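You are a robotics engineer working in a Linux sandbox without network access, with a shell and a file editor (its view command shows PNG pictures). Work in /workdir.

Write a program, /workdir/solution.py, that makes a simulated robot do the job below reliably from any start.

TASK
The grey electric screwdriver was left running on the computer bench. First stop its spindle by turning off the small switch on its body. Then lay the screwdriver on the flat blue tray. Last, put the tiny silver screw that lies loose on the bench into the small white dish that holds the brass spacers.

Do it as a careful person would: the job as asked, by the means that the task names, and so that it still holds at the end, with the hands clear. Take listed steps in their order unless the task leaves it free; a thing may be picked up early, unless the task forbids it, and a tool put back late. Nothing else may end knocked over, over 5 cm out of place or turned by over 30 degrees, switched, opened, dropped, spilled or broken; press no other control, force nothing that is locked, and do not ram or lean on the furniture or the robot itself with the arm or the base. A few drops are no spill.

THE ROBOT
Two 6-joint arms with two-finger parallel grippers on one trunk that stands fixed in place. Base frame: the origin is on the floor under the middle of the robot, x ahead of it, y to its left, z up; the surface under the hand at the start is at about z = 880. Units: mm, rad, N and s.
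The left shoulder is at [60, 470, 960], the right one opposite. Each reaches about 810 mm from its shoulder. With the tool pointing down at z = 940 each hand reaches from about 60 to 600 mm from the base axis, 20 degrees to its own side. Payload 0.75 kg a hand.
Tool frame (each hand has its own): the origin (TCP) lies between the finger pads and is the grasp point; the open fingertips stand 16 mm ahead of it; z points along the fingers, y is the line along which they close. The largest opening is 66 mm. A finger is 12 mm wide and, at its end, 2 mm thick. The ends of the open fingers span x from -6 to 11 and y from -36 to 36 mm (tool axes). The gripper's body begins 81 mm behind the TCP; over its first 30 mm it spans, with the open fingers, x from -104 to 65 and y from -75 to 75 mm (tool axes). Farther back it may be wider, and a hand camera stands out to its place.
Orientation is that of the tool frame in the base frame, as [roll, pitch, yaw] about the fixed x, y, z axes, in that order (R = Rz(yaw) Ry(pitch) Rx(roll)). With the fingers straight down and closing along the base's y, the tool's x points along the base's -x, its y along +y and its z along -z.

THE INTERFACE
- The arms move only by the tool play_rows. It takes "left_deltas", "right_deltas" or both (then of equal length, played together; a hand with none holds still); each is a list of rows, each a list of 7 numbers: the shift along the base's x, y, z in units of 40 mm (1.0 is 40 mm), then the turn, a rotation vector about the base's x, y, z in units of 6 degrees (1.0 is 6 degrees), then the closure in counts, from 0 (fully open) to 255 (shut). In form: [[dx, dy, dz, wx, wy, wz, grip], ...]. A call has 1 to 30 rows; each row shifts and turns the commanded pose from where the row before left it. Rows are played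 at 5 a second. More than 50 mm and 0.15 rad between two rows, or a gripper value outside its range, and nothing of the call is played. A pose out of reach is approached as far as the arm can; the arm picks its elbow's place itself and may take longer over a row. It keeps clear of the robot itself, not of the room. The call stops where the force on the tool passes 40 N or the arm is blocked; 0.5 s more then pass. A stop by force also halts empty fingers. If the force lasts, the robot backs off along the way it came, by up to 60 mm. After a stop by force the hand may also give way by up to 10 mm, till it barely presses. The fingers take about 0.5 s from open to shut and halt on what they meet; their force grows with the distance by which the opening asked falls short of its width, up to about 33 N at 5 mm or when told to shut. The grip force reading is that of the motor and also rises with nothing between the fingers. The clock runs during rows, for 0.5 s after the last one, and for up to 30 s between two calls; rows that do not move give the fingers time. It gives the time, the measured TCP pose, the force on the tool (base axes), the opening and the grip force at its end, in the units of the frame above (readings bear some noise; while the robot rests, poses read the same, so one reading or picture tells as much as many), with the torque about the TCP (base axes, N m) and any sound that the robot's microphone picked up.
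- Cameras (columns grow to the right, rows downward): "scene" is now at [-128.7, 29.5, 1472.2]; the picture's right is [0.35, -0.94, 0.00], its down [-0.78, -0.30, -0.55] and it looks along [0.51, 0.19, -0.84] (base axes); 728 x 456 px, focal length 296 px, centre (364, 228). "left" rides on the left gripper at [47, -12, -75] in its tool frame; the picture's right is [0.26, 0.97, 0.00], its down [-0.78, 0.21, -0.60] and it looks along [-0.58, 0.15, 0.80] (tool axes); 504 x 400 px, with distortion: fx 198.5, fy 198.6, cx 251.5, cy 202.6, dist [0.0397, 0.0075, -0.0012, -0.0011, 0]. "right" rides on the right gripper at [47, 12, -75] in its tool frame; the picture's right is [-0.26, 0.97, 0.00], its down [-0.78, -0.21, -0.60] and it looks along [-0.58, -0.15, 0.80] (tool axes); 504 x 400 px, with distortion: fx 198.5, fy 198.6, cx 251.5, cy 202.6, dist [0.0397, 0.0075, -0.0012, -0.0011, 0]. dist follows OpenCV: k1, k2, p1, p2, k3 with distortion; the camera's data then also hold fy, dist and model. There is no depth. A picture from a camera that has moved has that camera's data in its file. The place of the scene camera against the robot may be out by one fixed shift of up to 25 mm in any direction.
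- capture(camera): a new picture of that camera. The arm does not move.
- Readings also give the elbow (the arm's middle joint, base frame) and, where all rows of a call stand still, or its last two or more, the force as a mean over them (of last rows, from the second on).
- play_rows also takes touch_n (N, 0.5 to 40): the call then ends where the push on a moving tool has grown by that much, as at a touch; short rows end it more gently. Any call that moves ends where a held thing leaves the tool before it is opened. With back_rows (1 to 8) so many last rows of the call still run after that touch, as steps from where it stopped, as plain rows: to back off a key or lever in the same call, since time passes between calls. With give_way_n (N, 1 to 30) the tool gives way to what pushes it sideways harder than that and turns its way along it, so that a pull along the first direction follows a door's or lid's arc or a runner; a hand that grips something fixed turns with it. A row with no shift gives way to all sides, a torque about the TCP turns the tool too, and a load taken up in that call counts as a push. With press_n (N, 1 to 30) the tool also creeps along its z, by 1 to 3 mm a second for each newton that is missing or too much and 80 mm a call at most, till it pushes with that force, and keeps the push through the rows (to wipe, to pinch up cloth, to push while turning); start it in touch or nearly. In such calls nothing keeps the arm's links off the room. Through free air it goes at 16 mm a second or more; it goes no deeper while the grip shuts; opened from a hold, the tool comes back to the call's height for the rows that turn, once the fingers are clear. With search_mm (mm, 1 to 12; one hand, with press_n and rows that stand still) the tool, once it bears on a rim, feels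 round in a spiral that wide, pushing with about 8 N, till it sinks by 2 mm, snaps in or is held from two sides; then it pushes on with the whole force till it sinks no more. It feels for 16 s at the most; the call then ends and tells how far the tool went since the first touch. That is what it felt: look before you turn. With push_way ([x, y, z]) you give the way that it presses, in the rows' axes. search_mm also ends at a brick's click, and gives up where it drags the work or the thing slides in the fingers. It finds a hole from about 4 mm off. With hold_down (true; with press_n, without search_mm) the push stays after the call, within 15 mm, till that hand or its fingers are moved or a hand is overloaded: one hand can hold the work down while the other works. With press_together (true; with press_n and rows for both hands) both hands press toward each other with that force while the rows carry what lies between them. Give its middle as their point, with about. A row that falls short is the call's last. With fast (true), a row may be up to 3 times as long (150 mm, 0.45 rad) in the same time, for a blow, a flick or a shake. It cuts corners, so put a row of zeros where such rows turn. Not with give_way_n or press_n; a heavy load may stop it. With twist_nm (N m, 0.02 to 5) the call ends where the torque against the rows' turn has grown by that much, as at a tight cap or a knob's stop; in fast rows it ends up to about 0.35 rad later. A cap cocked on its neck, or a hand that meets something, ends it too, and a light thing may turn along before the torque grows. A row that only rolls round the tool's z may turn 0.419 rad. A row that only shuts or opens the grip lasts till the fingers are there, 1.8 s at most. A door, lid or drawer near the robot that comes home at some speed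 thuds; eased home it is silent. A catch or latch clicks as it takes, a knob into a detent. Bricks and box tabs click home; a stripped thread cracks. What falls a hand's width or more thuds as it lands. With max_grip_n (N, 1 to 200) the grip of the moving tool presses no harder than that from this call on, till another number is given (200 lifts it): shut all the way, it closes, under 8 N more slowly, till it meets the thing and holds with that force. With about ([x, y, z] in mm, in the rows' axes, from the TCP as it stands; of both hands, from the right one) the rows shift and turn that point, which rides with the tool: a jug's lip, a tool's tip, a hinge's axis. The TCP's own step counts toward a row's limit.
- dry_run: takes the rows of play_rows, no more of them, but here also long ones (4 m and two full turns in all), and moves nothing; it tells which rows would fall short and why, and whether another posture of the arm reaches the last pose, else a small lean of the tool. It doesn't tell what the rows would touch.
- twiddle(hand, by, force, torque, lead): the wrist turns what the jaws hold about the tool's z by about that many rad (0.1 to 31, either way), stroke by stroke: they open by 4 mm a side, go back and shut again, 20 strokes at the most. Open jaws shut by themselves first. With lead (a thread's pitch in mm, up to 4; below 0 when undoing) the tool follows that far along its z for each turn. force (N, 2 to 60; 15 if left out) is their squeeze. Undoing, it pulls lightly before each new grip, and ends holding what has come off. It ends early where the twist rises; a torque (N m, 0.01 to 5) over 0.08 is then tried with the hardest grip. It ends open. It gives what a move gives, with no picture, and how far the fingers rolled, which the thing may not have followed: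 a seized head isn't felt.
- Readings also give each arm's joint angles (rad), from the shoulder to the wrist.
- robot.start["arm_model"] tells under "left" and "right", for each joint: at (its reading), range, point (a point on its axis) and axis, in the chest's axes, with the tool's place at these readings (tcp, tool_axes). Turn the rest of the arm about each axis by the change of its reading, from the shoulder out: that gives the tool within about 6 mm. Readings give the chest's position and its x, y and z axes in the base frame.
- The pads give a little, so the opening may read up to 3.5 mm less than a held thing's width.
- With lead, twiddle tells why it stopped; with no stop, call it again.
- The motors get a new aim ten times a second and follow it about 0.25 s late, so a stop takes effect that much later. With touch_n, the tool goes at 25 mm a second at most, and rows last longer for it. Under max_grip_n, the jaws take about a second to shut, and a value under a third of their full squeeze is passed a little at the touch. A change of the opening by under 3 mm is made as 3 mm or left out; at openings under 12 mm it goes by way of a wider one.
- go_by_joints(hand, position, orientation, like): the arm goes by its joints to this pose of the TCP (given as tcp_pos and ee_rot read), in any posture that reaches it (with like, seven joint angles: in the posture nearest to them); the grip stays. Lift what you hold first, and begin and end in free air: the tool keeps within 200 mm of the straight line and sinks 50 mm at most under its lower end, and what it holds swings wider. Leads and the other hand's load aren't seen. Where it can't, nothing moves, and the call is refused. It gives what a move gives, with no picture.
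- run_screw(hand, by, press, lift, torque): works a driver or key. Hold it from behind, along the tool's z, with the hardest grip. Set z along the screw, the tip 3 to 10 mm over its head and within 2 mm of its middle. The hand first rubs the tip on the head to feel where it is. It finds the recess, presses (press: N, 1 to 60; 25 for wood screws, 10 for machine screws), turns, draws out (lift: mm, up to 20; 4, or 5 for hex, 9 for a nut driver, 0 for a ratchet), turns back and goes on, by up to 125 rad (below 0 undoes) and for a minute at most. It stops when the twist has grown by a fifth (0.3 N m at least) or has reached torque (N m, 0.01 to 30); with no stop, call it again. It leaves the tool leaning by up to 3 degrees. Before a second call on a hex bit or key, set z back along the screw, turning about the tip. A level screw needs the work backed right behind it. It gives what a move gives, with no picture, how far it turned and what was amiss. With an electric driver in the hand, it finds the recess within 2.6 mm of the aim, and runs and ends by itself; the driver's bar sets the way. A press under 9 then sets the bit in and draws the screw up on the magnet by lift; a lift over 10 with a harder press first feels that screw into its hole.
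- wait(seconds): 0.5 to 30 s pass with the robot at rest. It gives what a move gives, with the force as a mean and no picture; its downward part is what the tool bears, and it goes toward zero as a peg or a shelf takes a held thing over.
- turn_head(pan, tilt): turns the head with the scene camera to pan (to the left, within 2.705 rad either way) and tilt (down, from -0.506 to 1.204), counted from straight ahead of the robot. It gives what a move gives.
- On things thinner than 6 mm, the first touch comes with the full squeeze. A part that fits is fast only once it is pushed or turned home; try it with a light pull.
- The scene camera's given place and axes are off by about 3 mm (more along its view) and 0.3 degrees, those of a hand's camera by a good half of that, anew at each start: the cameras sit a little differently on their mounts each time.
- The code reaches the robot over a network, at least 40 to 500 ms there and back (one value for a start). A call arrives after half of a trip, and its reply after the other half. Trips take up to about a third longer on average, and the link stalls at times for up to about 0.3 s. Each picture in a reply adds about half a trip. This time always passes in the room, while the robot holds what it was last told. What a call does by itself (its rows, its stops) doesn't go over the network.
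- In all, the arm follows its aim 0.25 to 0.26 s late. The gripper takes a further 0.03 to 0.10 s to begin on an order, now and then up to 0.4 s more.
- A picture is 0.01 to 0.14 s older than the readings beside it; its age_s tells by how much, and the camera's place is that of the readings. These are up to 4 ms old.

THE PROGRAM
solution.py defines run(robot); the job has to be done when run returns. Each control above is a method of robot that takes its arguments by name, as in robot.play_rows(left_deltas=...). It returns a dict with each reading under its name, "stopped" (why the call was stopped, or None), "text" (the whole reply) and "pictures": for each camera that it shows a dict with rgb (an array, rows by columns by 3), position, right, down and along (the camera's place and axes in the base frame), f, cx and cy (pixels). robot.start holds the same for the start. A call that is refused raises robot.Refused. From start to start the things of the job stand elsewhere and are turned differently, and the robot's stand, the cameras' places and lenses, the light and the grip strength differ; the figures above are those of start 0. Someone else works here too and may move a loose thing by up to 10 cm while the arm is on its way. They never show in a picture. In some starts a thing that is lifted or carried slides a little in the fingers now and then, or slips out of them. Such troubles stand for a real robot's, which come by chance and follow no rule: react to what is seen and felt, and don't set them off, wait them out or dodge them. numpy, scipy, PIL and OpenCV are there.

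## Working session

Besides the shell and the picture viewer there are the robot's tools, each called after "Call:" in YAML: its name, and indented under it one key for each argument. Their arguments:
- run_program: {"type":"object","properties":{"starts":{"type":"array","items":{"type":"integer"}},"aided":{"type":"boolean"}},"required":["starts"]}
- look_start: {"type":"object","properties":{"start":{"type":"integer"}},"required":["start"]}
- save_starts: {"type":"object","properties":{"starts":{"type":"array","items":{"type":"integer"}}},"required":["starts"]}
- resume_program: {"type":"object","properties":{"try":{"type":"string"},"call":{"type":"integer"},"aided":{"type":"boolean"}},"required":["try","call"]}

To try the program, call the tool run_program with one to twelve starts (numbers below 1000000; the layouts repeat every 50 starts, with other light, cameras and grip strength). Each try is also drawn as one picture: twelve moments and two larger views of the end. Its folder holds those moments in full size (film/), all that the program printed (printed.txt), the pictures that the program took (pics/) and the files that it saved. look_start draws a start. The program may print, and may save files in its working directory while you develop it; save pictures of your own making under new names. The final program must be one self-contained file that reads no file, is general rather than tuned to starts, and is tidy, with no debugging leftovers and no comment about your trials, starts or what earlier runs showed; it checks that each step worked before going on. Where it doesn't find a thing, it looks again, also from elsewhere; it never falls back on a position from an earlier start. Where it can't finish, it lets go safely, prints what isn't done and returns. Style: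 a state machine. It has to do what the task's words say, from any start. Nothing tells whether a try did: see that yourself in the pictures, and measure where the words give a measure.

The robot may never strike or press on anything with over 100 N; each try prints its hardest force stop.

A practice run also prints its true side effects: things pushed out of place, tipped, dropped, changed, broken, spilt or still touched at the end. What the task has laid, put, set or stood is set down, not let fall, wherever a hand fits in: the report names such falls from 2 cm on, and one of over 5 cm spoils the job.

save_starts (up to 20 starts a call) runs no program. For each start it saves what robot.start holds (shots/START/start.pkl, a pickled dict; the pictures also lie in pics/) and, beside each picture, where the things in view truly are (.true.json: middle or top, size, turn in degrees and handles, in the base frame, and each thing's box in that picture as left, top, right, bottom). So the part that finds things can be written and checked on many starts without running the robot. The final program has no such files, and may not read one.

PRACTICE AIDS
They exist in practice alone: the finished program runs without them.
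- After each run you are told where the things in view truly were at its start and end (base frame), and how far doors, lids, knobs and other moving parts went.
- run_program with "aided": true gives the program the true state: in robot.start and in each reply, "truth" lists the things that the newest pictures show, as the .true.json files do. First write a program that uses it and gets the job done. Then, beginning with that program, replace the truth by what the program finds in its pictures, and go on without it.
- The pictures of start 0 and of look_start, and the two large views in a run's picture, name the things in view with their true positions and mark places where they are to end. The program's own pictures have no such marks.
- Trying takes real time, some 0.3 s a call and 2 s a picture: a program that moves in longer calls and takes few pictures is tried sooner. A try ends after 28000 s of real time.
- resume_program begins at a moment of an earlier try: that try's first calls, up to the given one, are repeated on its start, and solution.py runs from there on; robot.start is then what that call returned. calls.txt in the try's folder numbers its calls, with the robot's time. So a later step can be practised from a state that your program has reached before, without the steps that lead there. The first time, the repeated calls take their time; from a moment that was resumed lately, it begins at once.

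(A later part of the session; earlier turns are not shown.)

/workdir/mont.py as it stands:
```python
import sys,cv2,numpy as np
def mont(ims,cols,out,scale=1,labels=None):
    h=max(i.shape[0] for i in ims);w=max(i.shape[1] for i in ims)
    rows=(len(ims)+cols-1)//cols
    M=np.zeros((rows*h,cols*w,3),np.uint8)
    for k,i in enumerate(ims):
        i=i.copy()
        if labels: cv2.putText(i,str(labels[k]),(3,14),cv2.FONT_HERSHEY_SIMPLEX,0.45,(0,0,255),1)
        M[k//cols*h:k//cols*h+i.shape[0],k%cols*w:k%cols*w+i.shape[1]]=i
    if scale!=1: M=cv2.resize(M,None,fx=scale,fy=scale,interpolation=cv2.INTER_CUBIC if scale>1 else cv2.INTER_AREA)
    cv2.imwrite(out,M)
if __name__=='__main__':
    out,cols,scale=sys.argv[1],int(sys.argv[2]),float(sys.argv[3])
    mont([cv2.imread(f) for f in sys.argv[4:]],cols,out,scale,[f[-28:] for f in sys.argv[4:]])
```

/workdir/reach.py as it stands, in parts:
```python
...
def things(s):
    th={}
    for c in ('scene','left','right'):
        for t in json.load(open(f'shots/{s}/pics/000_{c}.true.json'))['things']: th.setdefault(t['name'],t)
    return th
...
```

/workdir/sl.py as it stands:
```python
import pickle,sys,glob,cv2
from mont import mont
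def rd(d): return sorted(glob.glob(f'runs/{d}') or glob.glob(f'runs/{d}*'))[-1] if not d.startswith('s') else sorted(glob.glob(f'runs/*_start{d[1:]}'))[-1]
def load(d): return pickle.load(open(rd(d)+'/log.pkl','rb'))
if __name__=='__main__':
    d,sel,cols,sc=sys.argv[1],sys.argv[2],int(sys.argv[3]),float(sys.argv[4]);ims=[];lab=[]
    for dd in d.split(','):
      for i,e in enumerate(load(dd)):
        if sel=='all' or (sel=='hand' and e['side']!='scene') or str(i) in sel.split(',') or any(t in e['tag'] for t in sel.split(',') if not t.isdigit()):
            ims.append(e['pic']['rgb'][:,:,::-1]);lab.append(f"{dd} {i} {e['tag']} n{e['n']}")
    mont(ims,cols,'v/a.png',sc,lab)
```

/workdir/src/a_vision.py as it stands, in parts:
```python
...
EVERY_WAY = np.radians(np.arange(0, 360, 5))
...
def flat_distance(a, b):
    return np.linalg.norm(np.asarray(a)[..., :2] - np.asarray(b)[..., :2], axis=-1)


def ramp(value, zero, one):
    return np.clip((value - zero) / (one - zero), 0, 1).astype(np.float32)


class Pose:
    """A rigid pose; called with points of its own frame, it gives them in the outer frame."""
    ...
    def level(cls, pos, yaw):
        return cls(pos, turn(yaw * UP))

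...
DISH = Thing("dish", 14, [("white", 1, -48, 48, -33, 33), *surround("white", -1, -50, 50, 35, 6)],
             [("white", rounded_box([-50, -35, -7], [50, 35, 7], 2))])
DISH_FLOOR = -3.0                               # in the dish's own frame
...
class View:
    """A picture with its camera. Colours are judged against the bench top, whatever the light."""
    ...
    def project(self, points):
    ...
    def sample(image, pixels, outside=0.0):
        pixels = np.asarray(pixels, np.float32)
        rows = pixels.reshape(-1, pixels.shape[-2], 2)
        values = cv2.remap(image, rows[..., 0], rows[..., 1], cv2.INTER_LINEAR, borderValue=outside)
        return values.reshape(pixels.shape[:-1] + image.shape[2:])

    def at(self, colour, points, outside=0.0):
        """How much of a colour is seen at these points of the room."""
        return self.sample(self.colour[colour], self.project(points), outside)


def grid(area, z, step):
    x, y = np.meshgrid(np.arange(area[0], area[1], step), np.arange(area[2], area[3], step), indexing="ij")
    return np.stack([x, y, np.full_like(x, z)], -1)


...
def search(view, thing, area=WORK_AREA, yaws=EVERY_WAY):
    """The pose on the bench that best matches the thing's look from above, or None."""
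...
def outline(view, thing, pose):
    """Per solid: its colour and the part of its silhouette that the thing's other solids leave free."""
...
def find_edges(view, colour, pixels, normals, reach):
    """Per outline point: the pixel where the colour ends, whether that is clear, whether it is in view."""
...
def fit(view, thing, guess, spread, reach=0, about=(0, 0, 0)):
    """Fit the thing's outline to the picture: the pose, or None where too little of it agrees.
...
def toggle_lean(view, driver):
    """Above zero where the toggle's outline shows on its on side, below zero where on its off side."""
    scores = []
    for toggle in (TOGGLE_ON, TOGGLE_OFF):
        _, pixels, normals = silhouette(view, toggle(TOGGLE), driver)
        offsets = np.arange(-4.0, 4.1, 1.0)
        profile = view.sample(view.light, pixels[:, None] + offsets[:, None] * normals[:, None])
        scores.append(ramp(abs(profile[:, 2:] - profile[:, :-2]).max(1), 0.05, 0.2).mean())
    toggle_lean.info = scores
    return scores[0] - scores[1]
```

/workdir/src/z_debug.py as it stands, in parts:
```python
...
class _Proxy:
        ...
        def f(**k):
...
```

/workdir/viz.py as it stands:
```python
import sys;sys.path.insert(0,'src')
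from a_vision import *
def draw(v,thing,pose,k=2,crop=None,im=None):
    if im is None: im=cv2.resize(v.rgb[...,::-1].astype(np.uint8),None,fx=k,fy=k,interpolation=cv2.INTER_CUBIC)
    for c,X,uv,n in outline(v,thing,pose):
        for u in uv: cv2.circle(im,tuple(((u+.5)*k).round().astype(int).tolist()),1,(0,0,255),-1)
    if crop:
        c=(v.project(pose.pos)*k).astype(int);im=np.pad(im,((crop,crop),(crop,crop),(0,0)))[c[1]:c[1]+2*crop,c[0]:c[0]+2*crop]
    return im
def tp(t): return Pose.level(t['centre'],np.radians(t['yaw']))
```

Call:
run_program:
  starts: [1,2,3,20,38,33]
  aided: true

```text
start 1: the program ran to its end; ended at 73 s after 72 calls; force stops 0; side effects: none; picture: runs/013_start1/film.png
truly, at the start (base frame, mm): electric screwdriver switch middle [359.0, 51.0, 912.0], turned to 28.0 degrees (shut -28.0, open 28.0); electric screwdriver middle [376.0, 111.0, 893.0], turned 77.0 degrees; repair tray middle [282.0, -156.0, 887.0], turned 84.0 degrees; hex screw middle [309.0, 273.0, 884.0], turned -61.0 degrees; parts dish middle [244.0, 152.0, 887.0], turned 143.0 degrees; laptop service hatch middle [390.0, -442.0, 912.0], turned to -0.0 degrees (shut 0.0, open 110.0); patch cable middle [330.0, 380.0, 883.0]; network plug middle [477.0, 320.0, 886.0], turned -90.0 degrees; laptop base middle [398.0, -480.0, 895.0], turned -90.0 degrees; network plug middle [477.0, 440.0, 886.0], turned -90.0 degrees; cable lug middle [550.0, 270.0, 887.0], turned 90.0 degrees; crimping press lever middle [621.0, 130.0, 1087.0], turned to -0.0 degrees (shut 0.0, open 50.0); cable tester power switch middle [634.0, 337.0, 923.0], turned to -28.0 degrees (shut -28.0, open 28.0); crimping press middle [618.0, 130.0, 945.0], turned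 -90.0 degrees; cable tester middle [668.0, 380.0, 904.0], turned -90.0 degrees; hard disk middle [375.0, 680.0, 965.0], turned -90.0 degrees
truly, at the end (base frame, mm): electric screwdriver switch middle [359.0, 51.0, 912.0], turned to 28.0 degrees (shut -28.0, open 28.0); electric screwdriver middle [376.0, 111.0, 893.0], turned 77.0 degrees; repair tray middle [282.0, -156.0, 887.0], turned 84.0 degrees; hex screw middle [243.0, 135.0, 888.0], turned -150.0 degrees; parts dish middle [241.0, 151.0, 887.0], turned 143.0 degrees; laptop service hatch middle [390.0, -442.0, 912.0], turned to -0.0 degrees (shut 0.0, open 110.0); patch cable middle [330.0, 380.0, 883.0]; laptop base middle [398.0, -480.0, 895.0], turned -90.0 degrees; hard disk middle [300.0, 680.0, 965.0], turned -90.0 degrees; network plug middle [477.0, 440.0, 886.0], turned -90.0 degrees; hard disk middle [375.0, 680.0, 965.0], turned -90.0 degrees; network plug middle [477.0, 320.0, 886.0], turned -90.0 degrees; brass board spacer middle [220.0, 175.0, 887.0], turned -141.0 degrees; disk rack middle [338.0, 680.0, 911.0], turned -90.0 degrees; brass board spacer middle [254.0, 157.0, 887.0], turned 173.0 degrees; brass board spacer middle [224.0, 145.0, 887.0], turned -164.0 degrees
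truly, parts that move: electric screwdriver switch turns from -28 (shut) to 28 (open) degrees: 28 at the start, 28 to 28 on the way, 28 at the end; laptop service hatch turns from 0 (shut) to 110 (open) degrees: -0 at the start, -0 to -0 on the way, -0 at the end; crimping press lever turns from 0 (shut) to 50 (open) degrees: -0 at the start, -0 to -0 on the way, -0 at the end; cable tester power switch turns from -28 (shut) to 28 (open) degrees: -28 at the start, -28 to -28 on the way, -28 at the end; disk copier power switch turns from -28 (shut) to 28 (open) degrees: -28 at the start, -28 to -28 on the way, -28 at the end
STATE survey 0.0
STATE seek_screw 4.0
lookout [245. 240. 995.] [(0.44, array([301.1, 268.9, 882.5])), (0.17, array([342. , 135.1, 882.5]))]
lookout [335. 240. 995.] [(0.73, array([303.1, 271.9, 882.5])), (0.2, array([389.4, 179.7, 882.5]))]
lookout [425. 240. 995.] []
CHEAT
STATE take_screw 14.1
   see [(0.81, array([-6.3, -1.5,  0. ]), 1)]
   see [(0.73, array([4., 1., 0.]), 6)]
gap 7.419878296146044 [-2. -2.  0.] 16
   see []
   down 11.5/6 10.2/7 7.5/6 5.0/7 3.8/7 1.8/6 0.8/14
touch 880.8 [ 2.4 -2.6 -0. ] [1.3, 0.5, 13.7]
   see []
pinch 2.5 [309.  269.5 880.9]
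lifted 3.8 ([312.0, 269.0, 884.0], -53.0)
   see []
STATE place_screw 39.5
dish (array([-9.4, -8.1,  3.8]), 2.2694022422053166) (107, 135, 247) 2.5
drop -7.035287189302954 [-10.  10.  -3.]
dish (array([ 0.6, -1.2, -1.5]), 2.408517277620468) (122, 160, 213) 2.5
dish (array([ 1.3,  0.4, -0.7]), 2.2271512451023474) (112, 140, 246) 2.5
   down 14.0/7 12.2/5 9.9/7 7.5/7 4.9/8 4.7/10 4.7/17
touch [-1.5  0.1 -0.7] 2.5
calls 72 pics 17 clock 72.8

start 2: the program ran to its end; ended at 72 s after 77 calls; force stops 0; side effects: none; picture: runs/013_start2/film.png
truly, at the start (base frame, mm): electric screwdriver switch middle [432.0, 101.0, 912.0], turned to 28.0 degrees (shut -28.0, open 28.0); electric screwdriver middle [439.0, 163.0, 893.0], turned 86.0 degrees; repair tray middle [314.0, -121.0, 887.0], turned 7.0 degrees; hex screw middle [279.0, 326.0, 884.0], turned -70.0 degrees; parts dish middle [287.0, 96.0, 887.0], turned -39.0 degrees; patch cable middle [330.0, 430.0, 883.0]; laptop service hatch middle [390.0, -392.0, 912.0], turned to -0.0 degrees (shut 0.0, open 110.0); laptop base middle [398.0, -430.0, 895.0], turned -90.0 degrees; network plug middle [477.0, 370.0, 886.0], turned -90.0 degrees; brass board spacer middle [305.0, 101.0, 887.0], turned 14.0 degrees; cable lug middle [550.0, 320.0, 887.0], turned 90.0 degrees; network plug middle [477.0, 490.0, 886.0], turned -90.0 degrees; crimping press lever middle [621.0, 180.0, 1087.0], turned to -0.0 degrees (shut 0.0, open 50.0); brass board spacer middle [307.0, 71.0, 887.0], turned 37.0 degrees; cable tester power switch middle [634.0, 387.0, 923.0], turned to -28.0 degrees (shut -28.0, open 28.0); crimping press middle [618.0, 180.0, 945.0], turned -90.0 degrees
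truly, at the end (base frame, mm): electric screwdriver middle [439.0, 163.0, 893.0], turned 86.0 degrees; repair tray middle [314.0, -121.0, 887.0], turned 7.0 degrees; hex screw middle [291.0, 111.0, 888.0], turned -147.0 degrees; parts dish middle [289.0, 99.0, 887.0], turned -39.0 degrees; laptop service hatch middle [390.0, -392.0, 912.0], turned to -0.0 degrees (shut 0.0, open 110.0); laptop base middle [398.0, -430.0, 895.0], turned -90.0 degrees; patch cable middle [330.0, 430.0, 883.0]; network plug middle [477.0, 370.0, 886.0], turned -90.0 degrees; network plug middle [477.0, 490.0, 886.0], turned -90.0 degrees; hard disk middle [300.0, 730.0, 965.0], turned -90.0 degrees; hard disk middle [375.0, 730.0, 965.0], turned -90.0 degrees; cable lug middle [550.0, 320.0, 887.0], turned 90.0 degrees; brass board spacer middle [270.0, 121.0, 887.0], turned -32.0 degrees; disk rack middle [338.0, 730.0, 911.0], turned -90.0 degrees; brass board spacer middle [306.0, 103.0, 887.0], turned 14.0 degrees; crimping press lever middle [621.0, 180.0, 1087.0], turned to -0.0 degrees (shut 0.0, open 50.0)
truly, parts that move: electric screwdriver switch turns from -28 (shut) to 28 (open) degrees: 28 at the start, 28 to 28 on the way, 28 at the end; laptop service hatch turns from 0 (shut) to 110 (open) degrees: -0 at the start, -0 to -0 on the way, -0 at the end; crimping press lever turns from 0 (shut) to 50 (open) degrees: -0 at the start, -0 to -0 on the way, -0 at the end; cable tester power switch turns from -28 (shut) to 28 (open) degrees: -28 at the start, -28 to -28 on the way, -28 at the end
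STATE survey 0.0
STATE seek_screw 3.6
lookout [245. 240. 995.] [(0.77, array([283.1, 327.2, 882.5])), (0.29, array([398.1, 104.2, 882.5]))]
lookout [335. 240. 995.] [(0.8, array([283.8, 330.5, 882.5]))]
lookout [425. 240. 995.] [(0.17, array([583.1, 324.9, 882.5]))]
CHEAT
STATE take_screw 12.7
   see [(0.88, array([-0.6,  3. ,  0. ]), 1)]
   see [(0.84, array([ 0.3, -0.3,  0. ]), -1)]
gap 2.3179650238473766 [0. 0. 0.] 24
   see [(0.83, array([-0.5, -0.4,  0. ]), 1)]
   down 9.3/7 6.8/8 5.3/8 2.6/7 0.6/7 -0.6/15 -0.7/23
touch 879.3 [ 0.1 -1.6 -0. ] [1.7, -1.4, 22.6]
   see [(0.47, array([-1.2, -0.1,  0. ]), -180)]
pinch 2.6 [278.8 329.5 879.2]
lifted 2.4 ([279.0, 327.0, 884.0], -68.0)
   see []
STATE place_screw 35.9
dish (array([14.2, 11.7,  1.1]), 0.6088610699886056) (128, 143, 237) 2.4
drop -6.562398204766237 [  8. -10.  -3.]
dish (array([-1.8,  0.5, -0.1]), 1.1151840158991824) (119, 150, 185) 2.4
dish (array([ 0.4,  0. , -0.9]), 1.0940058200614513) (125, 166, 202) 2.4
   down 10.0/6 8.6/6 6.7/5 4.9/7 3.2/7 2.9/9 2.8/14
touch [-2.4 -1.  -1.3] 2.4
calls 77 pics 17 clock 72.1

start 3: the program ran to its end; ended at 63 s after 73 calls; force stops 0; side effects: none; picture: runs/013_start3/film.png
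truly, at the start (base frame, mm): electric screwdriver middle [445.0, 195.0, 893.0], turned -107.0 degrees; repair tray middle [331.0, -106.0, 887.0], turned -7.0 degrees; hex screw middle [236.0, 319.0, 884.0], turned 106.0 degrees; parts dish middle [244.0, 112.0, 887.0], turned -41.0 degrees; laptop service hatch middle [390.0, -392.0, 912.0], turned to -0.0 degrees (shut 0.0, open 110.0); laptop base middle [398.0, -430.0, 895.0], turned -90.0 degrees; patch cable middle [330.0, 430.0, 883.0]; network plug middle [477.0, 370.0, 886.0], turned -90.0 degrees; network plug middle [477.0, 490.0, 886.0], turned -90.0 degrees; cable lug middle [550.0, 320.0, 887.0], turned 90.0 degrees; crimping press lever middle [621.0, 180.0, 1087.0], turned to -0.0 degrees (shut 0.0, open 50.0); hard disk middle [300.0, 730.0, 965.0], turned -90.0 degrees; hard disk middle [375.0, 730.0, 965.0], turned -90.0 degrees; cable tester power switch middle [634.0, 387.0, 923.0], turned to -28.0 degrees (shut -28.0, open 28.0); audio lead middle [318.0, -814.0, 883.0]; disk rack middle [338.0, 730.0, 911.0], turned -90.0 degrees
truly, at the end (base frame, mm): electric screwdriver middle [445.0, 195.0, 893.0], turned -107.0 degrees; repair tray middle [331.0, -106.0, 887.0], turned -7.0 degrees; hex screw middle [245.0, 95.0, 888.0], turned 23.0 degrees; parts dish middle [240.0, 113.0, 887.0], turned -42.0 degrees; laptop service hatch middle [390.0, -392.0, 912.0], turned to -0.0 degrees (shut 0.0, open 110.0); laptop base middle [398.0, -430.0, 895.0], turned -90.0 degrees; patch cable middle [330.0, 430.0, 883.0]; network plug middle [477.0, 370.0, 886.0], turned -90.0 degrees; network plug middle [477.0, 490.0, 886.0], turned -90.0 degrees; hard disk middle [300.0, 730.0, 965.0],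 turned -90.0 degrees; hard disk middle [375.0, 730.0, 965.0], turned -90.0 degrees; cable lug middle [550.0, 320.0, 887.0], turned 90.0 degrees; brass board spacer middle [224.0, 138.0, 887.0], turned -35.0 degrees; brass board spacer middle [259.0, 118.0, 887.0], turned 11.0 degrees; disk rack middle [338.0, 730.0, 911.0], turned -90.0 degrees; crimping press lever middle [621.0, 180.0, 1087.0], turned to -0.0 degrees (shut 0.0, open 50.0)
truly, parts that move: laptop service hatch turns from 0 (shut) to 110 (open) degrees: -0 at the start, -0 to -0 on the way, -0 at the end; crimping press lever turns from 0 (shut) to 50 (open) degrees: -0 at the start, -0 to -0 on the way, -0 at the end; cable tester power switch turns from -28 (shut) to 28 (open) degrees: -28 at the start, -28 to -28 on the way, -28 at the end; disk copier power switch turns from -28 (shut) to 28 (open) degrees: -28 at the start, -28 to -28 on the way, -28 at the end; electric screwdriver switch turns from -28 (shut) to 28 (open) degrees: 28 at the start, 28 to 28 on the way, 28 at the end
STATE survey 0.0
STATE seek_screw 3.4
lookout [245. 240. 995.] [(0.78, array([231. , 320.2, 882.5]))]
lookout [335. 240. 995.] []
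lookout [425. 240. 995.] []
CHEAT
STATE take_screw 11.8
   see [(0.84, array([-3.7,  1. ,  0. ]), 3)]
   see [(0.7, array([1.1, 0.8, 0. ]), 0)]
gap 0.0 [4. 0. 0.] 24
   see [(0.8, array([1., 1., 0.]), -1), (0.27, array([13.8, -1.6,  0. ]), 34)]
   down 10.1/8 7.2/9 5.4/9 3.4/8 2.2/9 0.1/8 -0.6/19
touch 879.4 [-0.4 -0.  -0. ] [-0.1, -2.9, 19.1]
   see []
pinch 6.5 [231.  322.1 879.3]
lifted 6.5 ([236.0, 321.0, 884.0], 103.0)
   see []
STATE place_screw 31.9
dish (array([-11.9,  17.5,   3.5]), 1.875403081980647) (116, 134, 296) 6.5
drop -6.260042756229224 [-12.   8.  -3.]
dish (array([ 0.4,  0.3, -1.3]), 2.2509981096530556) (115, 169, 213) 6.5
dish (array([ 0.6,  0.2, -0.7]), 1.4422378244544671) (120, 155, 243) 6.5
   down 11.3/7 8.7/7 6.5/6 4.6/6 3.2/6 2.8/10 2.6/16
touch [-1.6  1.2 -2.5] 6.5
calls 73 pics 17 clock 62.6

start 20: the program ran to its end; ended at 83 s after 99 calls; force stops 0; side effects: none; picture: runs/013_start20/film.png
truly, at the start (base frame, mm): electric screwdriver switch middle [423.0, 63.0, 912.0], turned to 28.0 degrees (shut -28.0, open 28.0); electric screwdriver middle [407.0, 124.0, 893.0], turned 108.0 degrees; repair tray middle [317.0, -133.0, 887.0], turned 10.0 degrees; parts dish middle [258.0, 117.0, 887.0], turned 39.0 degrees; laptop service hatch middle [390.0, -392.0, 912.0], turned to -0.0 degrees (shut 0.0, open 110.0); brass board spacer middle [286.0, 132.0, 887.0], turned 115.0 degrees; laptop base middle [398.0, -430.0, 895.0], turned -90.0 degrees; patch cable middle [330.0, 430.0, 883.0]; network plug middle [477.0, 370.0, 886.0], turned -90.0 degrees; crimping press lever middle [621.0, 180.0, 1087.0], turned to -0.0 degrees (shut 0.0, open 50.0); cable lug middle [550.0, 320.0, 887.0], turned 90.0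 degrees; network plug middle [477.0, 490.0, 886.0], turned -90.0 degrees; cable tester power switch middle [634.0, 387.0, 923.0], turned to -28.0 degrees (shut -28.0, open 28.0); crimping press middle [618.0, 180.0, 945.0], turned -90.0 degrees; audio lead middle [318.0, -814.0, 883.0]; cable tester middle [668.0, 430.0, 904.0], turned -90.0 degrees
truly, at the end (base frame, mm): electric screwdriver middle [407.0, 124.0, 893.0], turned 108.0 degrees; repair tray middle [317.0, -133.0, 887.0], turned 10.0 degrees; hex screw middle [243.0, 126.0, 888.0], turned 172.0 degrees; parts dish middle [254.0, 121.0, 887.0], turned 39.0 degrees; laptop service hatch middle [390.0, -392.0, 912.0], turned to -0.0 degrees (shut 0.0, open 110.0); laptop base middle [398.0, -430.0, 895.0], turned -90.0 degrees; patch cable middle [330.0, 430.0, 883.0]; network plug middle [477.0, 370.0, 886.0], turned -90.0 degrees; network plug middle [477.0, 490.0, 886.0], turned -90.0 degrees; hard disk middle [300.0, 730.0, 965.0], turned -90.0 degrees; hard disk middle [375.0, 730.0, 965.0], turned -90.0 degrees; cable lug middle [550.0, 320.0, 887.0], turned 90.0 degrees; brass board spacer middle [254.0, 139.0, 887.0], turned 92.0 degrees; brass board spacer middle [283.0, 135.0, 887.0], turned 115.0 degrees; disk rack middle [338.0, 730.0, 911.0], turned -90.0 degrees; crimping press lever middle [621.0, 180.0, 1087.0], turned to -0.0 degrees (shut 0.0, open 50.0)
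truly, parts that move: electric screwdriver switch turns from -28 (shut) to 28 (open) degrees: 28 at the start, 28 to 28 on the way, 28 at the end; laptop service hatch turns from 0 (shut) to 110 (open) degrees: -0 at the start, -0 to -0 on the way, -0 at the end; crimping press lever turns from 0 (shut) to 50 (open) degrees: -0 at the start, -0 to -0 on the way, -0 at the end; cable tester power switch turns from -28 (shut) to 28 (open) degrees: -28 at the start, -28 to -28 on the way, -28 at the end; disk copier power switch turns from -28 (shut) to 28 (open) degrees: -28 at the start, -28 to -28 on the way, -28 at the end; air duster switch turns from -28 (shut) to 28 (open) degrees: -28 at the start, -28 to -28 on the way, -28 at the end
STATE survey 0.0
STATE seek_screw 3.8
lookout [245. 240. 995.] [(0.82, array([218.7, 230.6, 882.5]))]
lookout [335. 240. 995.] [(0.44, array([381.6, 199.7, 882.5]))]
lookout [425. 240. 995.] []
CHEAT
STATE take_screw 12.3
   see [(0.85, array([-8.9,  2. ,  0. ]), 2)]
   see [(0.76, array([2. , 1.9, 0. ]), 3)]
gap 0.0 [4. 0. 0.] 24
   see [(0.8, array([2.5, 0.6, 0. ]), -3)]
   down 10.7/6 9.0/7 7.2/5 4.9/6 3.2/6 1.0/6 0.0/13
touch 880.0 [ 3.  -2.6 -0. ] [-0.5, -0.8, 12.9]
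   see [(0.63, array([ 2.9, -0.4, -0. ]), 5)]
   see [(0.86, array([ 0.6, -0.6, -0. ]), 3), (0.27, array([ 17.7, -11.3,  -0. ]), 172)]
   down 5.6/3 5.3/5 4.3/6 3.4/6 2.0/6 -0.3/12 -0.3/21
touch 879.7 [ 1.  -1.   0.1] [1.0, -0.7, 20.9]
   see [(0.64, array([ 2.1,  0.8, -0. ]), 1)]
pinch 6.4 [230.8 234.1 879.7]
lifted 6.4 ([228.0, 231.0, 884.0], -108.0)
   see []
STATE place_screw 47.0
dish (array([ 0.2, -7.9,  1.8]), 3.294787981430724) (148, 199, 222) 6.4
drop -6.463339576683961 [-8. 10. -3.]
dish (array([-0.1,  0.8, -2. ]), 3.772643812747655) (124, 153, 187) 6.4
dish (array([ 2.5,  0.3, -1.6]), 3.6171591009587014) (123, 159, 203) 6.4
   down 9.2/4 8.3/6 6.7/5 5.3/6 3.8/7 3.3/8 3.4/14
touch [ 0.2 -3.2  0.7] 6.4
calls 99 pics 19 clock 82.6

start 38: the program ran to its end; ended at 106 s after 122 calls; force stops 0; side effects: none; picture: runs/013_start38/film.png
truly, at the start (base frame, mm): electric screwdriver middle [440.0, 182.0, 893.0], turned 90.0 degrees; repair tray middle [390.0, -106.0, 887.0], turned 24.0 degrees; hex screw middle [307.0, 317.0, 884.0], turned -142.0 degrees; parts dish middle [342.0, 153.0, 887.0], turned -59.0 degrees; patch cable middle [330.0, 430.0, 883.0]; laptop service hatch middle [390.0, -392.0, 912.0], turned to -0.0 degrees (shut 0.0, open 110.0); brass board spacer middle [333.0, 181.0, 887.0], turned -52.0 degrees; laptop base middle [398.0, -430.0, 895.0], turned -90.0 degrees; brass board spacer middle [328.0, 152.0, 887.0], turned -29.0 degrees; network plug middle [477.0, 370.0, 886.0], turned -90.0 degrees; brass board spacer middle [360.0, 152.0, 887.0], turned -6.0 degrees; brass board spacer middle [353.0, 123.0, 887.0], turned 17.0 degrees; network plug middle [477.0, 490.0, 886.0], turned -90.0 degrees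; cable lug middle [550.0, 320.0, 887.0], turned 90.0 degrees; crimping press lever middle [621.0, 180.0, 1087.0], turned to -0.0 degrees (shut 0.0, open 50.0); cable tester power switch middle [634.0, 387.0, 923.0], turned to -28.0 degrees (shut -28.0, open 28.0)
truly, at the end (base frame, mm): electric screwdriver middle [440.0, 182.0, 893.0], turned 90.0 degrees; repair tray middle [390.0, -106.0, 887.0], turned 24.0 degrees; hex screw middle [341.0, 174.0, 888.0], turned -173.0 degrees; parts dish middle [339.0, 154.0, 887.0], turned -59.0 degrees; laptop service hatch middle [390.0, -392.0, 912.0], turned to -0.0 degrees (shut 0.0, open 110.0); laptop base middle [398.0, -430.0, 895.0], turned -90.0 degrees; patch cable middle [330.0, 430.0, 883.0]; network plug middle [477.0, 370.0, 886.0], turned -90.0 degrees; network plug middle [477.0, 490.0, 886.0], turned -90.0 degrees; brass board spacer middle [330.0, 183.0, 887.0], turned -52.0 degrees; hard disk middle [300.0, 730.0, 965.0], turned -90.0 degrees; hard disk middle [375.0, 730.0, 965.0], turned -90.0 degrees; brass board spacer middle [325.0, 153.0, 887.0], turned -29.0 degrees; brass board spacer middle [357.0, 154.0, 887.0], turned -6.0 degrees; cable lug middle [550.0, 320.0, 887.0], turned 90.0 degrees; brass board spacer middle [349.0, 125.0, 887.0], turned 17.0 degrees
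truly, parts that move: laptop service hatch turns from 0 (shut) to 110 (open) degrees: -0 at the start, -0 to -0 on the way, -0 at the end; crimping press lever turns from 0 (shut) to 50 (open) degrees: -0 at the start, -0 to -0 on the way, -0 at the end; cable tester power switch turns from -28 (shut) to 28 (open) degrees: -28 at the start, -28 to -28 on the way, -28 at the end; electric screwdriver switch turns from -28 (shut) to 28 (open) degrees: 28 at the start, 28 to 28 on the way, 28 at the end; air duster switch turns from -28 (shut) to 28 (open) degrees: -28 at the start, -28 to -28 on the way, -28 at the end
STATE survey 0.0
STATE seek_screw 3.6
lookout [245. 240. 995.] [(0.74, array([290.1, 317.2, 882.5]))]
lookout [335. 240. 995.] [(0.71, array([295.4, 312.8, 882.5]))]
lookout [425. 240. 995.] []
CHEAT
STATE take_screw 12.5
   see [(0.72, array([-6.2, -3.5,  0. ]), 4)]
   see [(0.73, array([1.2, 3.1, 0. ]), -2)]
gap 0.0 [4. 0. 0.] 24
   see [(0.76, array([1.1, 0.1, 0. ]), -1)]
   down 11.8/8 9.7/8 7.5/7 5.2/6 3.9/6 1.6/9 1.0/15
touch 881.0 [4.7 2.2 0. ] [1.1, -1.2, 15.3]
   see [(0.39, array([13.7, -5. ,  0. ]), 59)]
   see [(0.77, array([ 0.8,  0.1, -0. ]), 1)]
   down 9.6/1 8.4/2 7.1/2 6.9/3 6.0/6 5.5/6 5.0/8
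touch 885.0 [3.4 0.9 0.1] [1.9, -2.1, 7.8]
   see []
   see [(0.83, array([ 0.3, -0.4,  0. ]), -2)]
   down 9.9/6 9.6/8 7.1/7 5.8/8 3.6/8 1.8/8 1.1/14
touch 881.1 [ 1.1 -0.   0.1] [3.1, -3.3, 13.5]
   see [(0.34, array([11.5, -4.6, -0. ]), -131), (0.15, array([-6.1,  3.6,  0. ]), 144)]
pinch 6.7 [305.7 311.  880.4]
lifted 6.7 ([305.0, 317.0, 884.0], -154.0)
   see [(0.26, array([8.8, 0.1, 0. ]), -174)]
STATE place_screw 71.2
dish (array([-5. , -2. ,  2.2]), 1.3054707480357357) (122, 136, 255) 6.3
drop -6.369071292696509 [ 10. -10.  -3.]
dish (array([ 1.2,  1.9, -0.3]), 1.0767907445262033) (122, 135, 184) 6.7
dish (array([ 1.1,  0. , -0.2]), 1.4937273234882433) (120, 137, 196) 6.7
   down 13.1/7 11.7/6 9.0/6 7.5/6 5.9/8 4.8/11 4.7/17
touch [-2.8 -0.9 -0.9] 6.7
calls 122 pics 21 clock 105.5

start 33: the program ran to its end; ended at 70 s after 80 calls; force stops 0; side effects: none; picture: runs/013_start33/film.png
truly, at the start (base frame, mm): electric screwdriver switch middle [453.0, 151.0, 912.0], turned to 28.0 degrees (shut -28.0, open 28.0); electric screwdriver middle [418.0, 203.0, 893.0], turned 127.0 degrees; repair tray middle [367.0, -72.0, 887.0], turned -179.0 degrees; hex screw middle [227.0, 208.0, 884.0], turned -29.0 degrees; parts dish middle [261.0, 118.0, 887.0], turned -135.0 degrees; laptop service hatch middle [390.0, -392.0, 912.0], turned to -0.0 degrees (shut 0.0, open 110.0); laptop base middle [398.0, -430.0, 895.0], turned -90.0 degrees; brass board spacer middle [286.0, 134.0, 887.0], turned -128.0 degrees; brass board spacer middle [256.0, 132.0, 887.0], turned -105.0 degrees; brass board spacer middle [265.0, 100.0, 887.0], turned -82.0 degrees; brass board spacer middle [235.0, 100.0, 887.0], turned -59.0 degrees; crimping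 press lever middle [621.0, 180.0, 1087.0], turned to -0.0 degrees (shut 0.0, open 50.0); patch cable middle [330.0, 430.0, 883.0]; network plug middle [477.0, 370.0, 886.0], turned -90.0 degrees; cable lug middle [550.0, 320.0, 887.0], turned 90.0 degrees; network plug middle [477.0, 490.0, 886.0], turned -90.0 degrees
truly, at the end (base frame, mm): electric screwdriver middle [418.0, 203.0, 893.0], turned 127.0 degrees; repair tray middle [367.0, -72.0, 887.0], turned -179.0 degrees; hex screw middle [273.0, 110.0, 888.0], turned -166.0 degrees; parts dish middle [258.0, 117.0, 887.0], turned -135.0 degrees; laptop service hatch middle [390.0, -392.0, 912.0], turned to -0.0 degrees (shut 0.0, open 110.0); laptop base middle [398.0, -430.0, 895.0], turned -90.0 degrees; patch cable middle [330.0, 430.0, 883.0]; network plug middle [477.0, 370.0, 886.0], turned -90.0 degrees; network plug middle [477.0, 490.0, 886.0], turned -90.0 degrees; hard disk middle [300.0, 730.0, 965.0], turned -90.0 degrees; hard disk middle [375.0, 730.0, 965.0], turned -90.0 degrees; cable lug middle [550.0, 320.0, 887.0], turned 90.0 degrees; brass board spacer middle [284.0, 133.0, 887.0], turned -128.0 degrees; brass board spacer middle [255.0, 131.0, 887.0], turned -104.0 degrees; disk rack middle [338.0, 730.0, 911.0], turned -90.0 degrees; crimping press lever middle [621.0, 180.0, 1087.0], turned to -0.0 degrees (shut 0.0, open 50.0)
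truly, parts that move: electric screwdriver switch turns from -28 (shut) to 28 (open) degrees: 28 at the start, 28 to 28 on the way, 28 at the end; laptop service hatch turns from 0 (shut) to 110 (open) degrees: -0 at the start, -0 to -0 on the way, -0 at the end; crimping press lever turns from 0 (shut) to 50 (open) degrees: -0 at the start, -0 to -0 on the way, -0 at the end; cable tester power switch turns from -28 (shut) to 28 (open) degrees: -28 at the start, -28 to -28 on the way, -28 at the end
STATE survey 0.0
STATE seek_screw 4.0
lookout [245. 240. 995.] [(0.83, array([224.5, 204.5, 882.5]))]
lookout [335. 240. 995.] [(0.17, array([486.2, 180.4, 882.5]))]
lookout [425. 240. 995.] []
CHEAT
STATE take_screw 12.5
   see [(0.77, array([-2.3, -3.4,  0. ]), 0)]
   see [(0.51, array([0., 3., 0.]), -179)]
gap 0.0 [4. 0. 0.] 24
   see [(0.43, array([-0.3, -1.8,  0. ]), -3)]
   down 11.4/7 9.6/7 7.7/7 5.9/7 3.5/6 1.3/7 1.1/14
touch 881.1 [ 0.8  2.4 -0. ] [2.1, -1.2, 14.2]
   see [(0.31, array([ 2.2,  3.9, -0. ]), 179), (0.31, array([-25. , -15.1,  -0. ]), -154)]
pinch 2.6 [225.1 199.  881.2]
lifted 2.6 ([230.0, 206.0, 884.0], -30.0)
   see []
STATE place_screw 36.6
dish (array([ 4.9, -1.2,  3.6]), 0.6615108159470072) (141, 199, 209) 2.6
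drop -6.551080074165752 [ 8. -8. -3.]
dish (array([-0.1,  0.6,  0.7]), 1.1969015959990885) (108, 175, 191) 2.6
dish (array([ 0.5, -0.3, -0.9]), 1.4058085760746297) (134, 193, 212) 2.6
   down 13.4/6 11.9/6 10.7/6 9.3/7 7.0/7 5.5/8 5.3/15
touch [-0.2 -1.5 -1.8] 2.6
calls 80 pics 17 clock 70.1
```

```bash
cd /workdir && cat > t_indish.py <<'EOF'
from viz import *
from sl import load
from mont import mont
np.set_printoptions(precision=2,suppress=True,linewidth=200)
ims=[]
for d in sys.argv[1].split(','):
    e=load(d)[-1]
    t=[t for t in e['truth'] if t['name']=='parts dish']
    v=View(e['pic']);g=tp(t[0]);f=fit(v,DISH,g,(15,15,10,.08,.08,.1),30)
    P=f(grid((-52,52,-37,37),DISH_FLOOR+2.5,0.4))
    rgb=v.sample(v.rgb,v.project(P))[...,::-1]
    L=v.sample(v.light,v.project(P))
    k=np.ones((13,13),np.uint8)
    tex=cv2.morphologyEx(L,cv2.MORPH_CLOSE,k)-cv2.morphologyEx(L,cv2.MORPH_OPEN,k)
    ims.append(np.vstack([rgb,cv2.cvtColor(v.at('steel',P)*255,cv2.COLOR_GRAY2BGR),cv2.cvtColor(np.clip(tex*600,0,255),cv2.COLOR_GRAY2BGR)]).astype(np.uint8))
mont(ims,7,'v/a.png',1)
EOF
python3 t_indish.py 011_start15,013_start1,013_start2,013_start3,013_start20,013_start38,013_start33
```

```text
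Traceback (most recent call last):
  File "/workdir/t_indish.py", line 10, in <module>
    P=f(grid((-52,52,-37,37),DISH_FLOOR+2.5,0.4))
TypeError: 'NoneType' object is not callable
```

View /workdir/v/a.png

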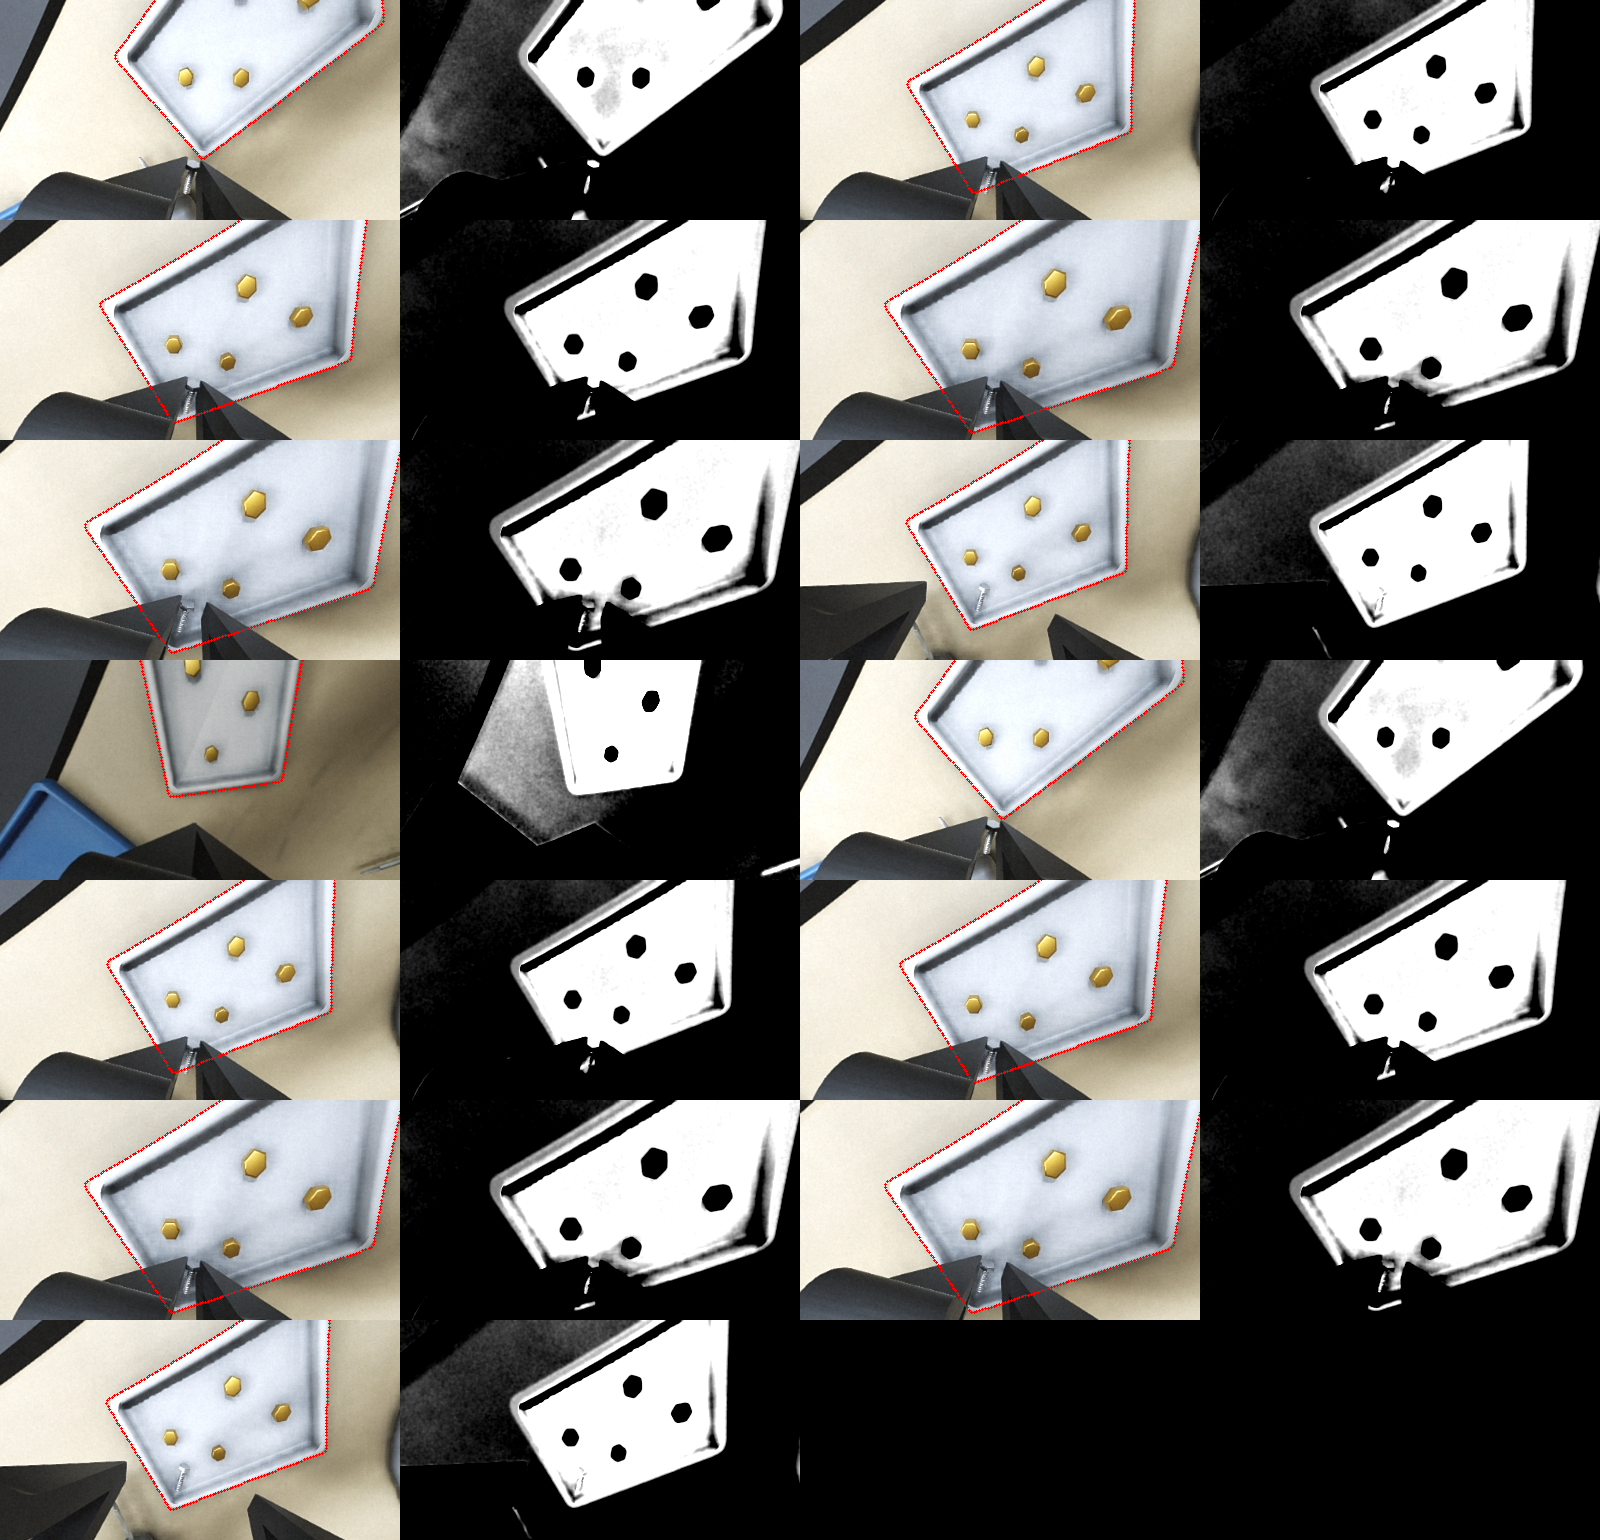

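```bash
cd /workdir && cat > t_dish.py <<'EOF'
from viz import *
from sl import load
from mont import mont
np.set_printoptions(precision=1,suppress=True,linewidth=200,legacy='1.25')
ims=[];R=[]
for d in sys.argv[1].split(','):
    L=load(d);o=d
    for i,e in enumerate(L):
        if e['side']=='scene' or not('place' in e['tag'] or 'dish' in e['tag']): continue
        t=[t for t in e['truth'] if t['name']=='parts dish']
        if not t: continue
        v=View(e['pic']);g=tp(t[0])
        f=fit(v,DISH,g,(15,15,10,.08,.08,.1),30);r=fit.info[0]/fit.info[1]
        o+=' %.2f'%r
        im=cv2.resize(v.rgb[...,::-1].astype(np.uint8),None,fx=1.5,fy=1.5)
        for c,X,uv,n in outline(v,DISH,fit.last):
            ed,cl,iv=find_edges(v,c,uv,n,3)
            for u,q,a,b in zip(uv,ed,cl,iv):
                col=(255,0,0) if not b else (0,200,0) if a and np.linalg.norm(u-q)<1.2 else (0,0,255)
                cv2.circle(im,tuple(((u+.5)*1.5).astype(int).tolist()),1,col,-1)
        R.append((r,im[:300,120:640],cv2.resize(cv2.cvtColor((v.colour[DISH.solids[0][0]]*255).astype(np.uint8),cv2.COLOR_GRAY2BGR),None,fx=1.5,fy=1.5)[:300,120:640]))
    print(o)
R.sort(key=lambda r:r[0])
mont([r[k] for k in (1,2) for r in R[:6:2]],3,'v/a.png',1)
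EOF
sed -i 's/^    fit.info = (.*$/&; fit.last = moved(change)  # DBG/' src/a_vision.py; sed -i 's/^    toggle_lean.info = scores$/&  # DBG/' src/a_vision.py
python3 t_dish.py 011_start15,013_start1,013_start2,013_start3,013_start20,013_start38,013_start33
```

```text
011_start15 0.92 0.86 0.86 0.83 0.86 0.95
013_start1 0.76 0.68 0.60 0.57 0.47 0.57
013_start2 0.90 0.79 0.75 0.72 0.76 0.85
013_start3 0.87 0.68 0.56 0.55 0.51 0.89
013_start20 0.66 0.82 0.77 0.71 0.59 0.90
013_start38 0.90 0.86 0.54 0.50 0.67 0.74
013_start33 0.71 0.63 0.69 0.71 0.65 0.80
```

View /workdir/v/a.png

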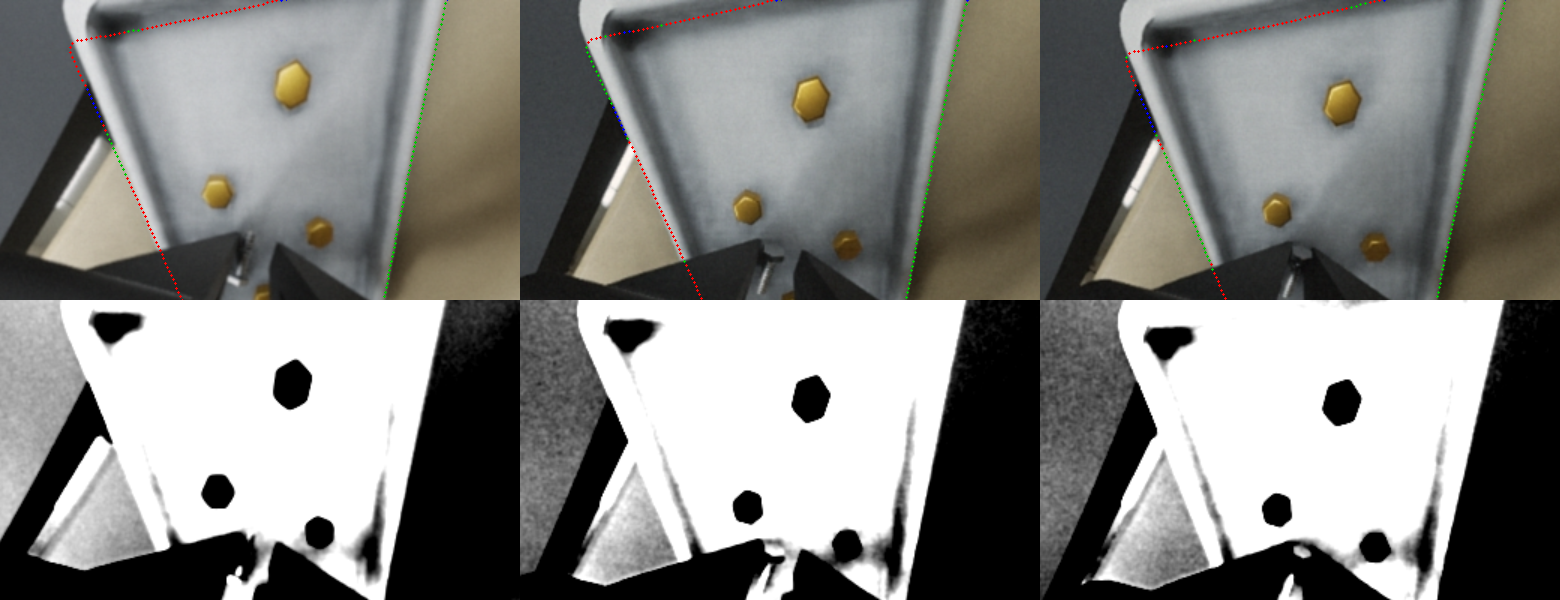

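```bash
cd /workdir && cat t_scene.py | head -30; cat > t_dish2.py <<'EOF'
from viz import *
from sl import load
import pickle
from reach import things
np.set_printoptions(precision=1,suppress=True,linewidth=200,legacy='1.25')
D=[]
for d in sys.argv[1].split(','):
    L=[e for e in load(d) if e['side']!='scene' and ('place' in e['tag'] or 'dish' in e['tag'])]
    g=tp([t for e in L for t in e['truth'] if t['name']=='parts dish'][0]);D.append((g,[View(e['pic']) for e in L]))
S=[(View(pickle.load(open(f'shots/{s}/start.pkl','rb'))['pictures']['scene']),tp(things(s)['parts dish'])) for s in range(40)]
def setw(v,a,b,c,d): v.colour['white']=ramp(v.cold,.8,.55)*ramp(v.lush,.12,.04)*ramp(v.cold,a,b)*ramp(v.light,c,d)
for par in ((.02,.16,-.6,-.25),(0,.24,-.6,-.25),(-.05,.25,-.6,-.1),(-.05,.25,-.8,0),(0,.24,-.9,-.3),(-.1,.3,-.6,-.1)):
    rng=np.random.default_rng(0);R=[];E=[]
    for g,V in D:
        for v in V: setw(v,*par)
        for k in range(4):
            q=g@Pose.level([*rng.normal(0,9,2),0],rng.normal(0,.05));r=[]
            for j,v in enumerate(V):
                f=fit(v,DISH,q,(15,15,10,.08,.08,.1),60) if j==0 else fit(v,DISH,q,(5,5,5,.03,.03,.04),12)
                r.append(fit.info[0]/fit.info[1]);q=f or q
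                if j==2: E.append(np.linalg.norm(q.pos-g.pos))
            R.append(r)
    R=np.array(R);bad=0
    for v,g in S:
        setw(v,*par);p=search(v,DISH,yaws=EVERY_WAY[:36]);bad+=not p or flat_distance(p.pos,g.pos)>32
    print(par,(100*R.mean(0)).round(),(100*R.min(0)).round(),np.mean(E).round(1),np.max(E).round(1),'scene bad',bad)
EOF
python3 t_dish2.py 011_start15,013_start1,013_start2,013_start3,013_start20,013_start38,013_start33
```

```text
import sys,pickle,time;sys.path.insert(0,'src')
from a_vision import *
from reach import things
np.set_printoptions(precision=1,suppress=True,linewidth=200)
N={'electric screwdriver':DRIVER,'repair tray':TRAY,'parts dish':DISH}
for s in range(40):
    st=pickle.load(open(f'shots/{s}/start.pkl','rb'));th=things(s);v=View(st['pictures']['scene'])
    out='%2d'%s;t0=time.time()
    for n in ('repair tray','parts dish','electric screwdriver'):
        T=N[n];p=search(v,T);sc=search.score
        if p is None: out+=' | NONE';continue
        fit.info=None;q=fit(v,T,p,(10,.1,1e-3,.1))
        if q is None: out+=' | nofit %.2f %s'%(sc,fit.info);q=p;continue
        e=q.pos-th[n]['centre'];a=np.degrees(q.yaw)-th[n]['yaw'];m=360 if T is DRIVER else 180
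        out+=' | %.2f %4.0f %4.0f %4.0f a%5.1f %.2f'%(sc,*e,(a+m/2)%m-m/2,fit.info[0]/fit.info[1])
        if T is TRAY: v=View(st['pictures']['scene'],(887-q.pos[2])*UP)
    print(out,'%.1fs'%(time.time()-t0))
(0.02, 0.16, -0.6, -0.25) [79. 75. 76. 73. 73. 84.] [53. 49. 47. 43. 33. 46.] 5.6 21.0 scene bad 0
(0, 0.24, -0.6, -0.25) [82. 74. 73. 70. 70. 79.] [39. 42. 41. 26. 25. 46.] 6.8 21.0 scene bad 0
(-0.05, 0.25, -0.6, -0.1) [81. 75. 75. 70. 69. 76.] [43. 46. 44. 28. 36. 54.] 6.1 13.7 scene bad 0
(-0.05, 0.25, -0.8, 0) [81. 75. 75. 73. 74. 76.] [47. 19. 15. 11. 44. 49.] 6.6 18.0 scene bad 0
(0, 0.24, -0.9, -0.3) [81. 77. 76. 75. 73. 84.] [42. 39. 39. 42. 25. 46.] 5.8 21.0 scene bad 0
(-0.1, 0.3, -0.6, -0.1) [80. 71. 72. 67. 65. 72.] [43. 42. 43. 26. 36. 51.] 6.8 13.6 scene bad 7
```

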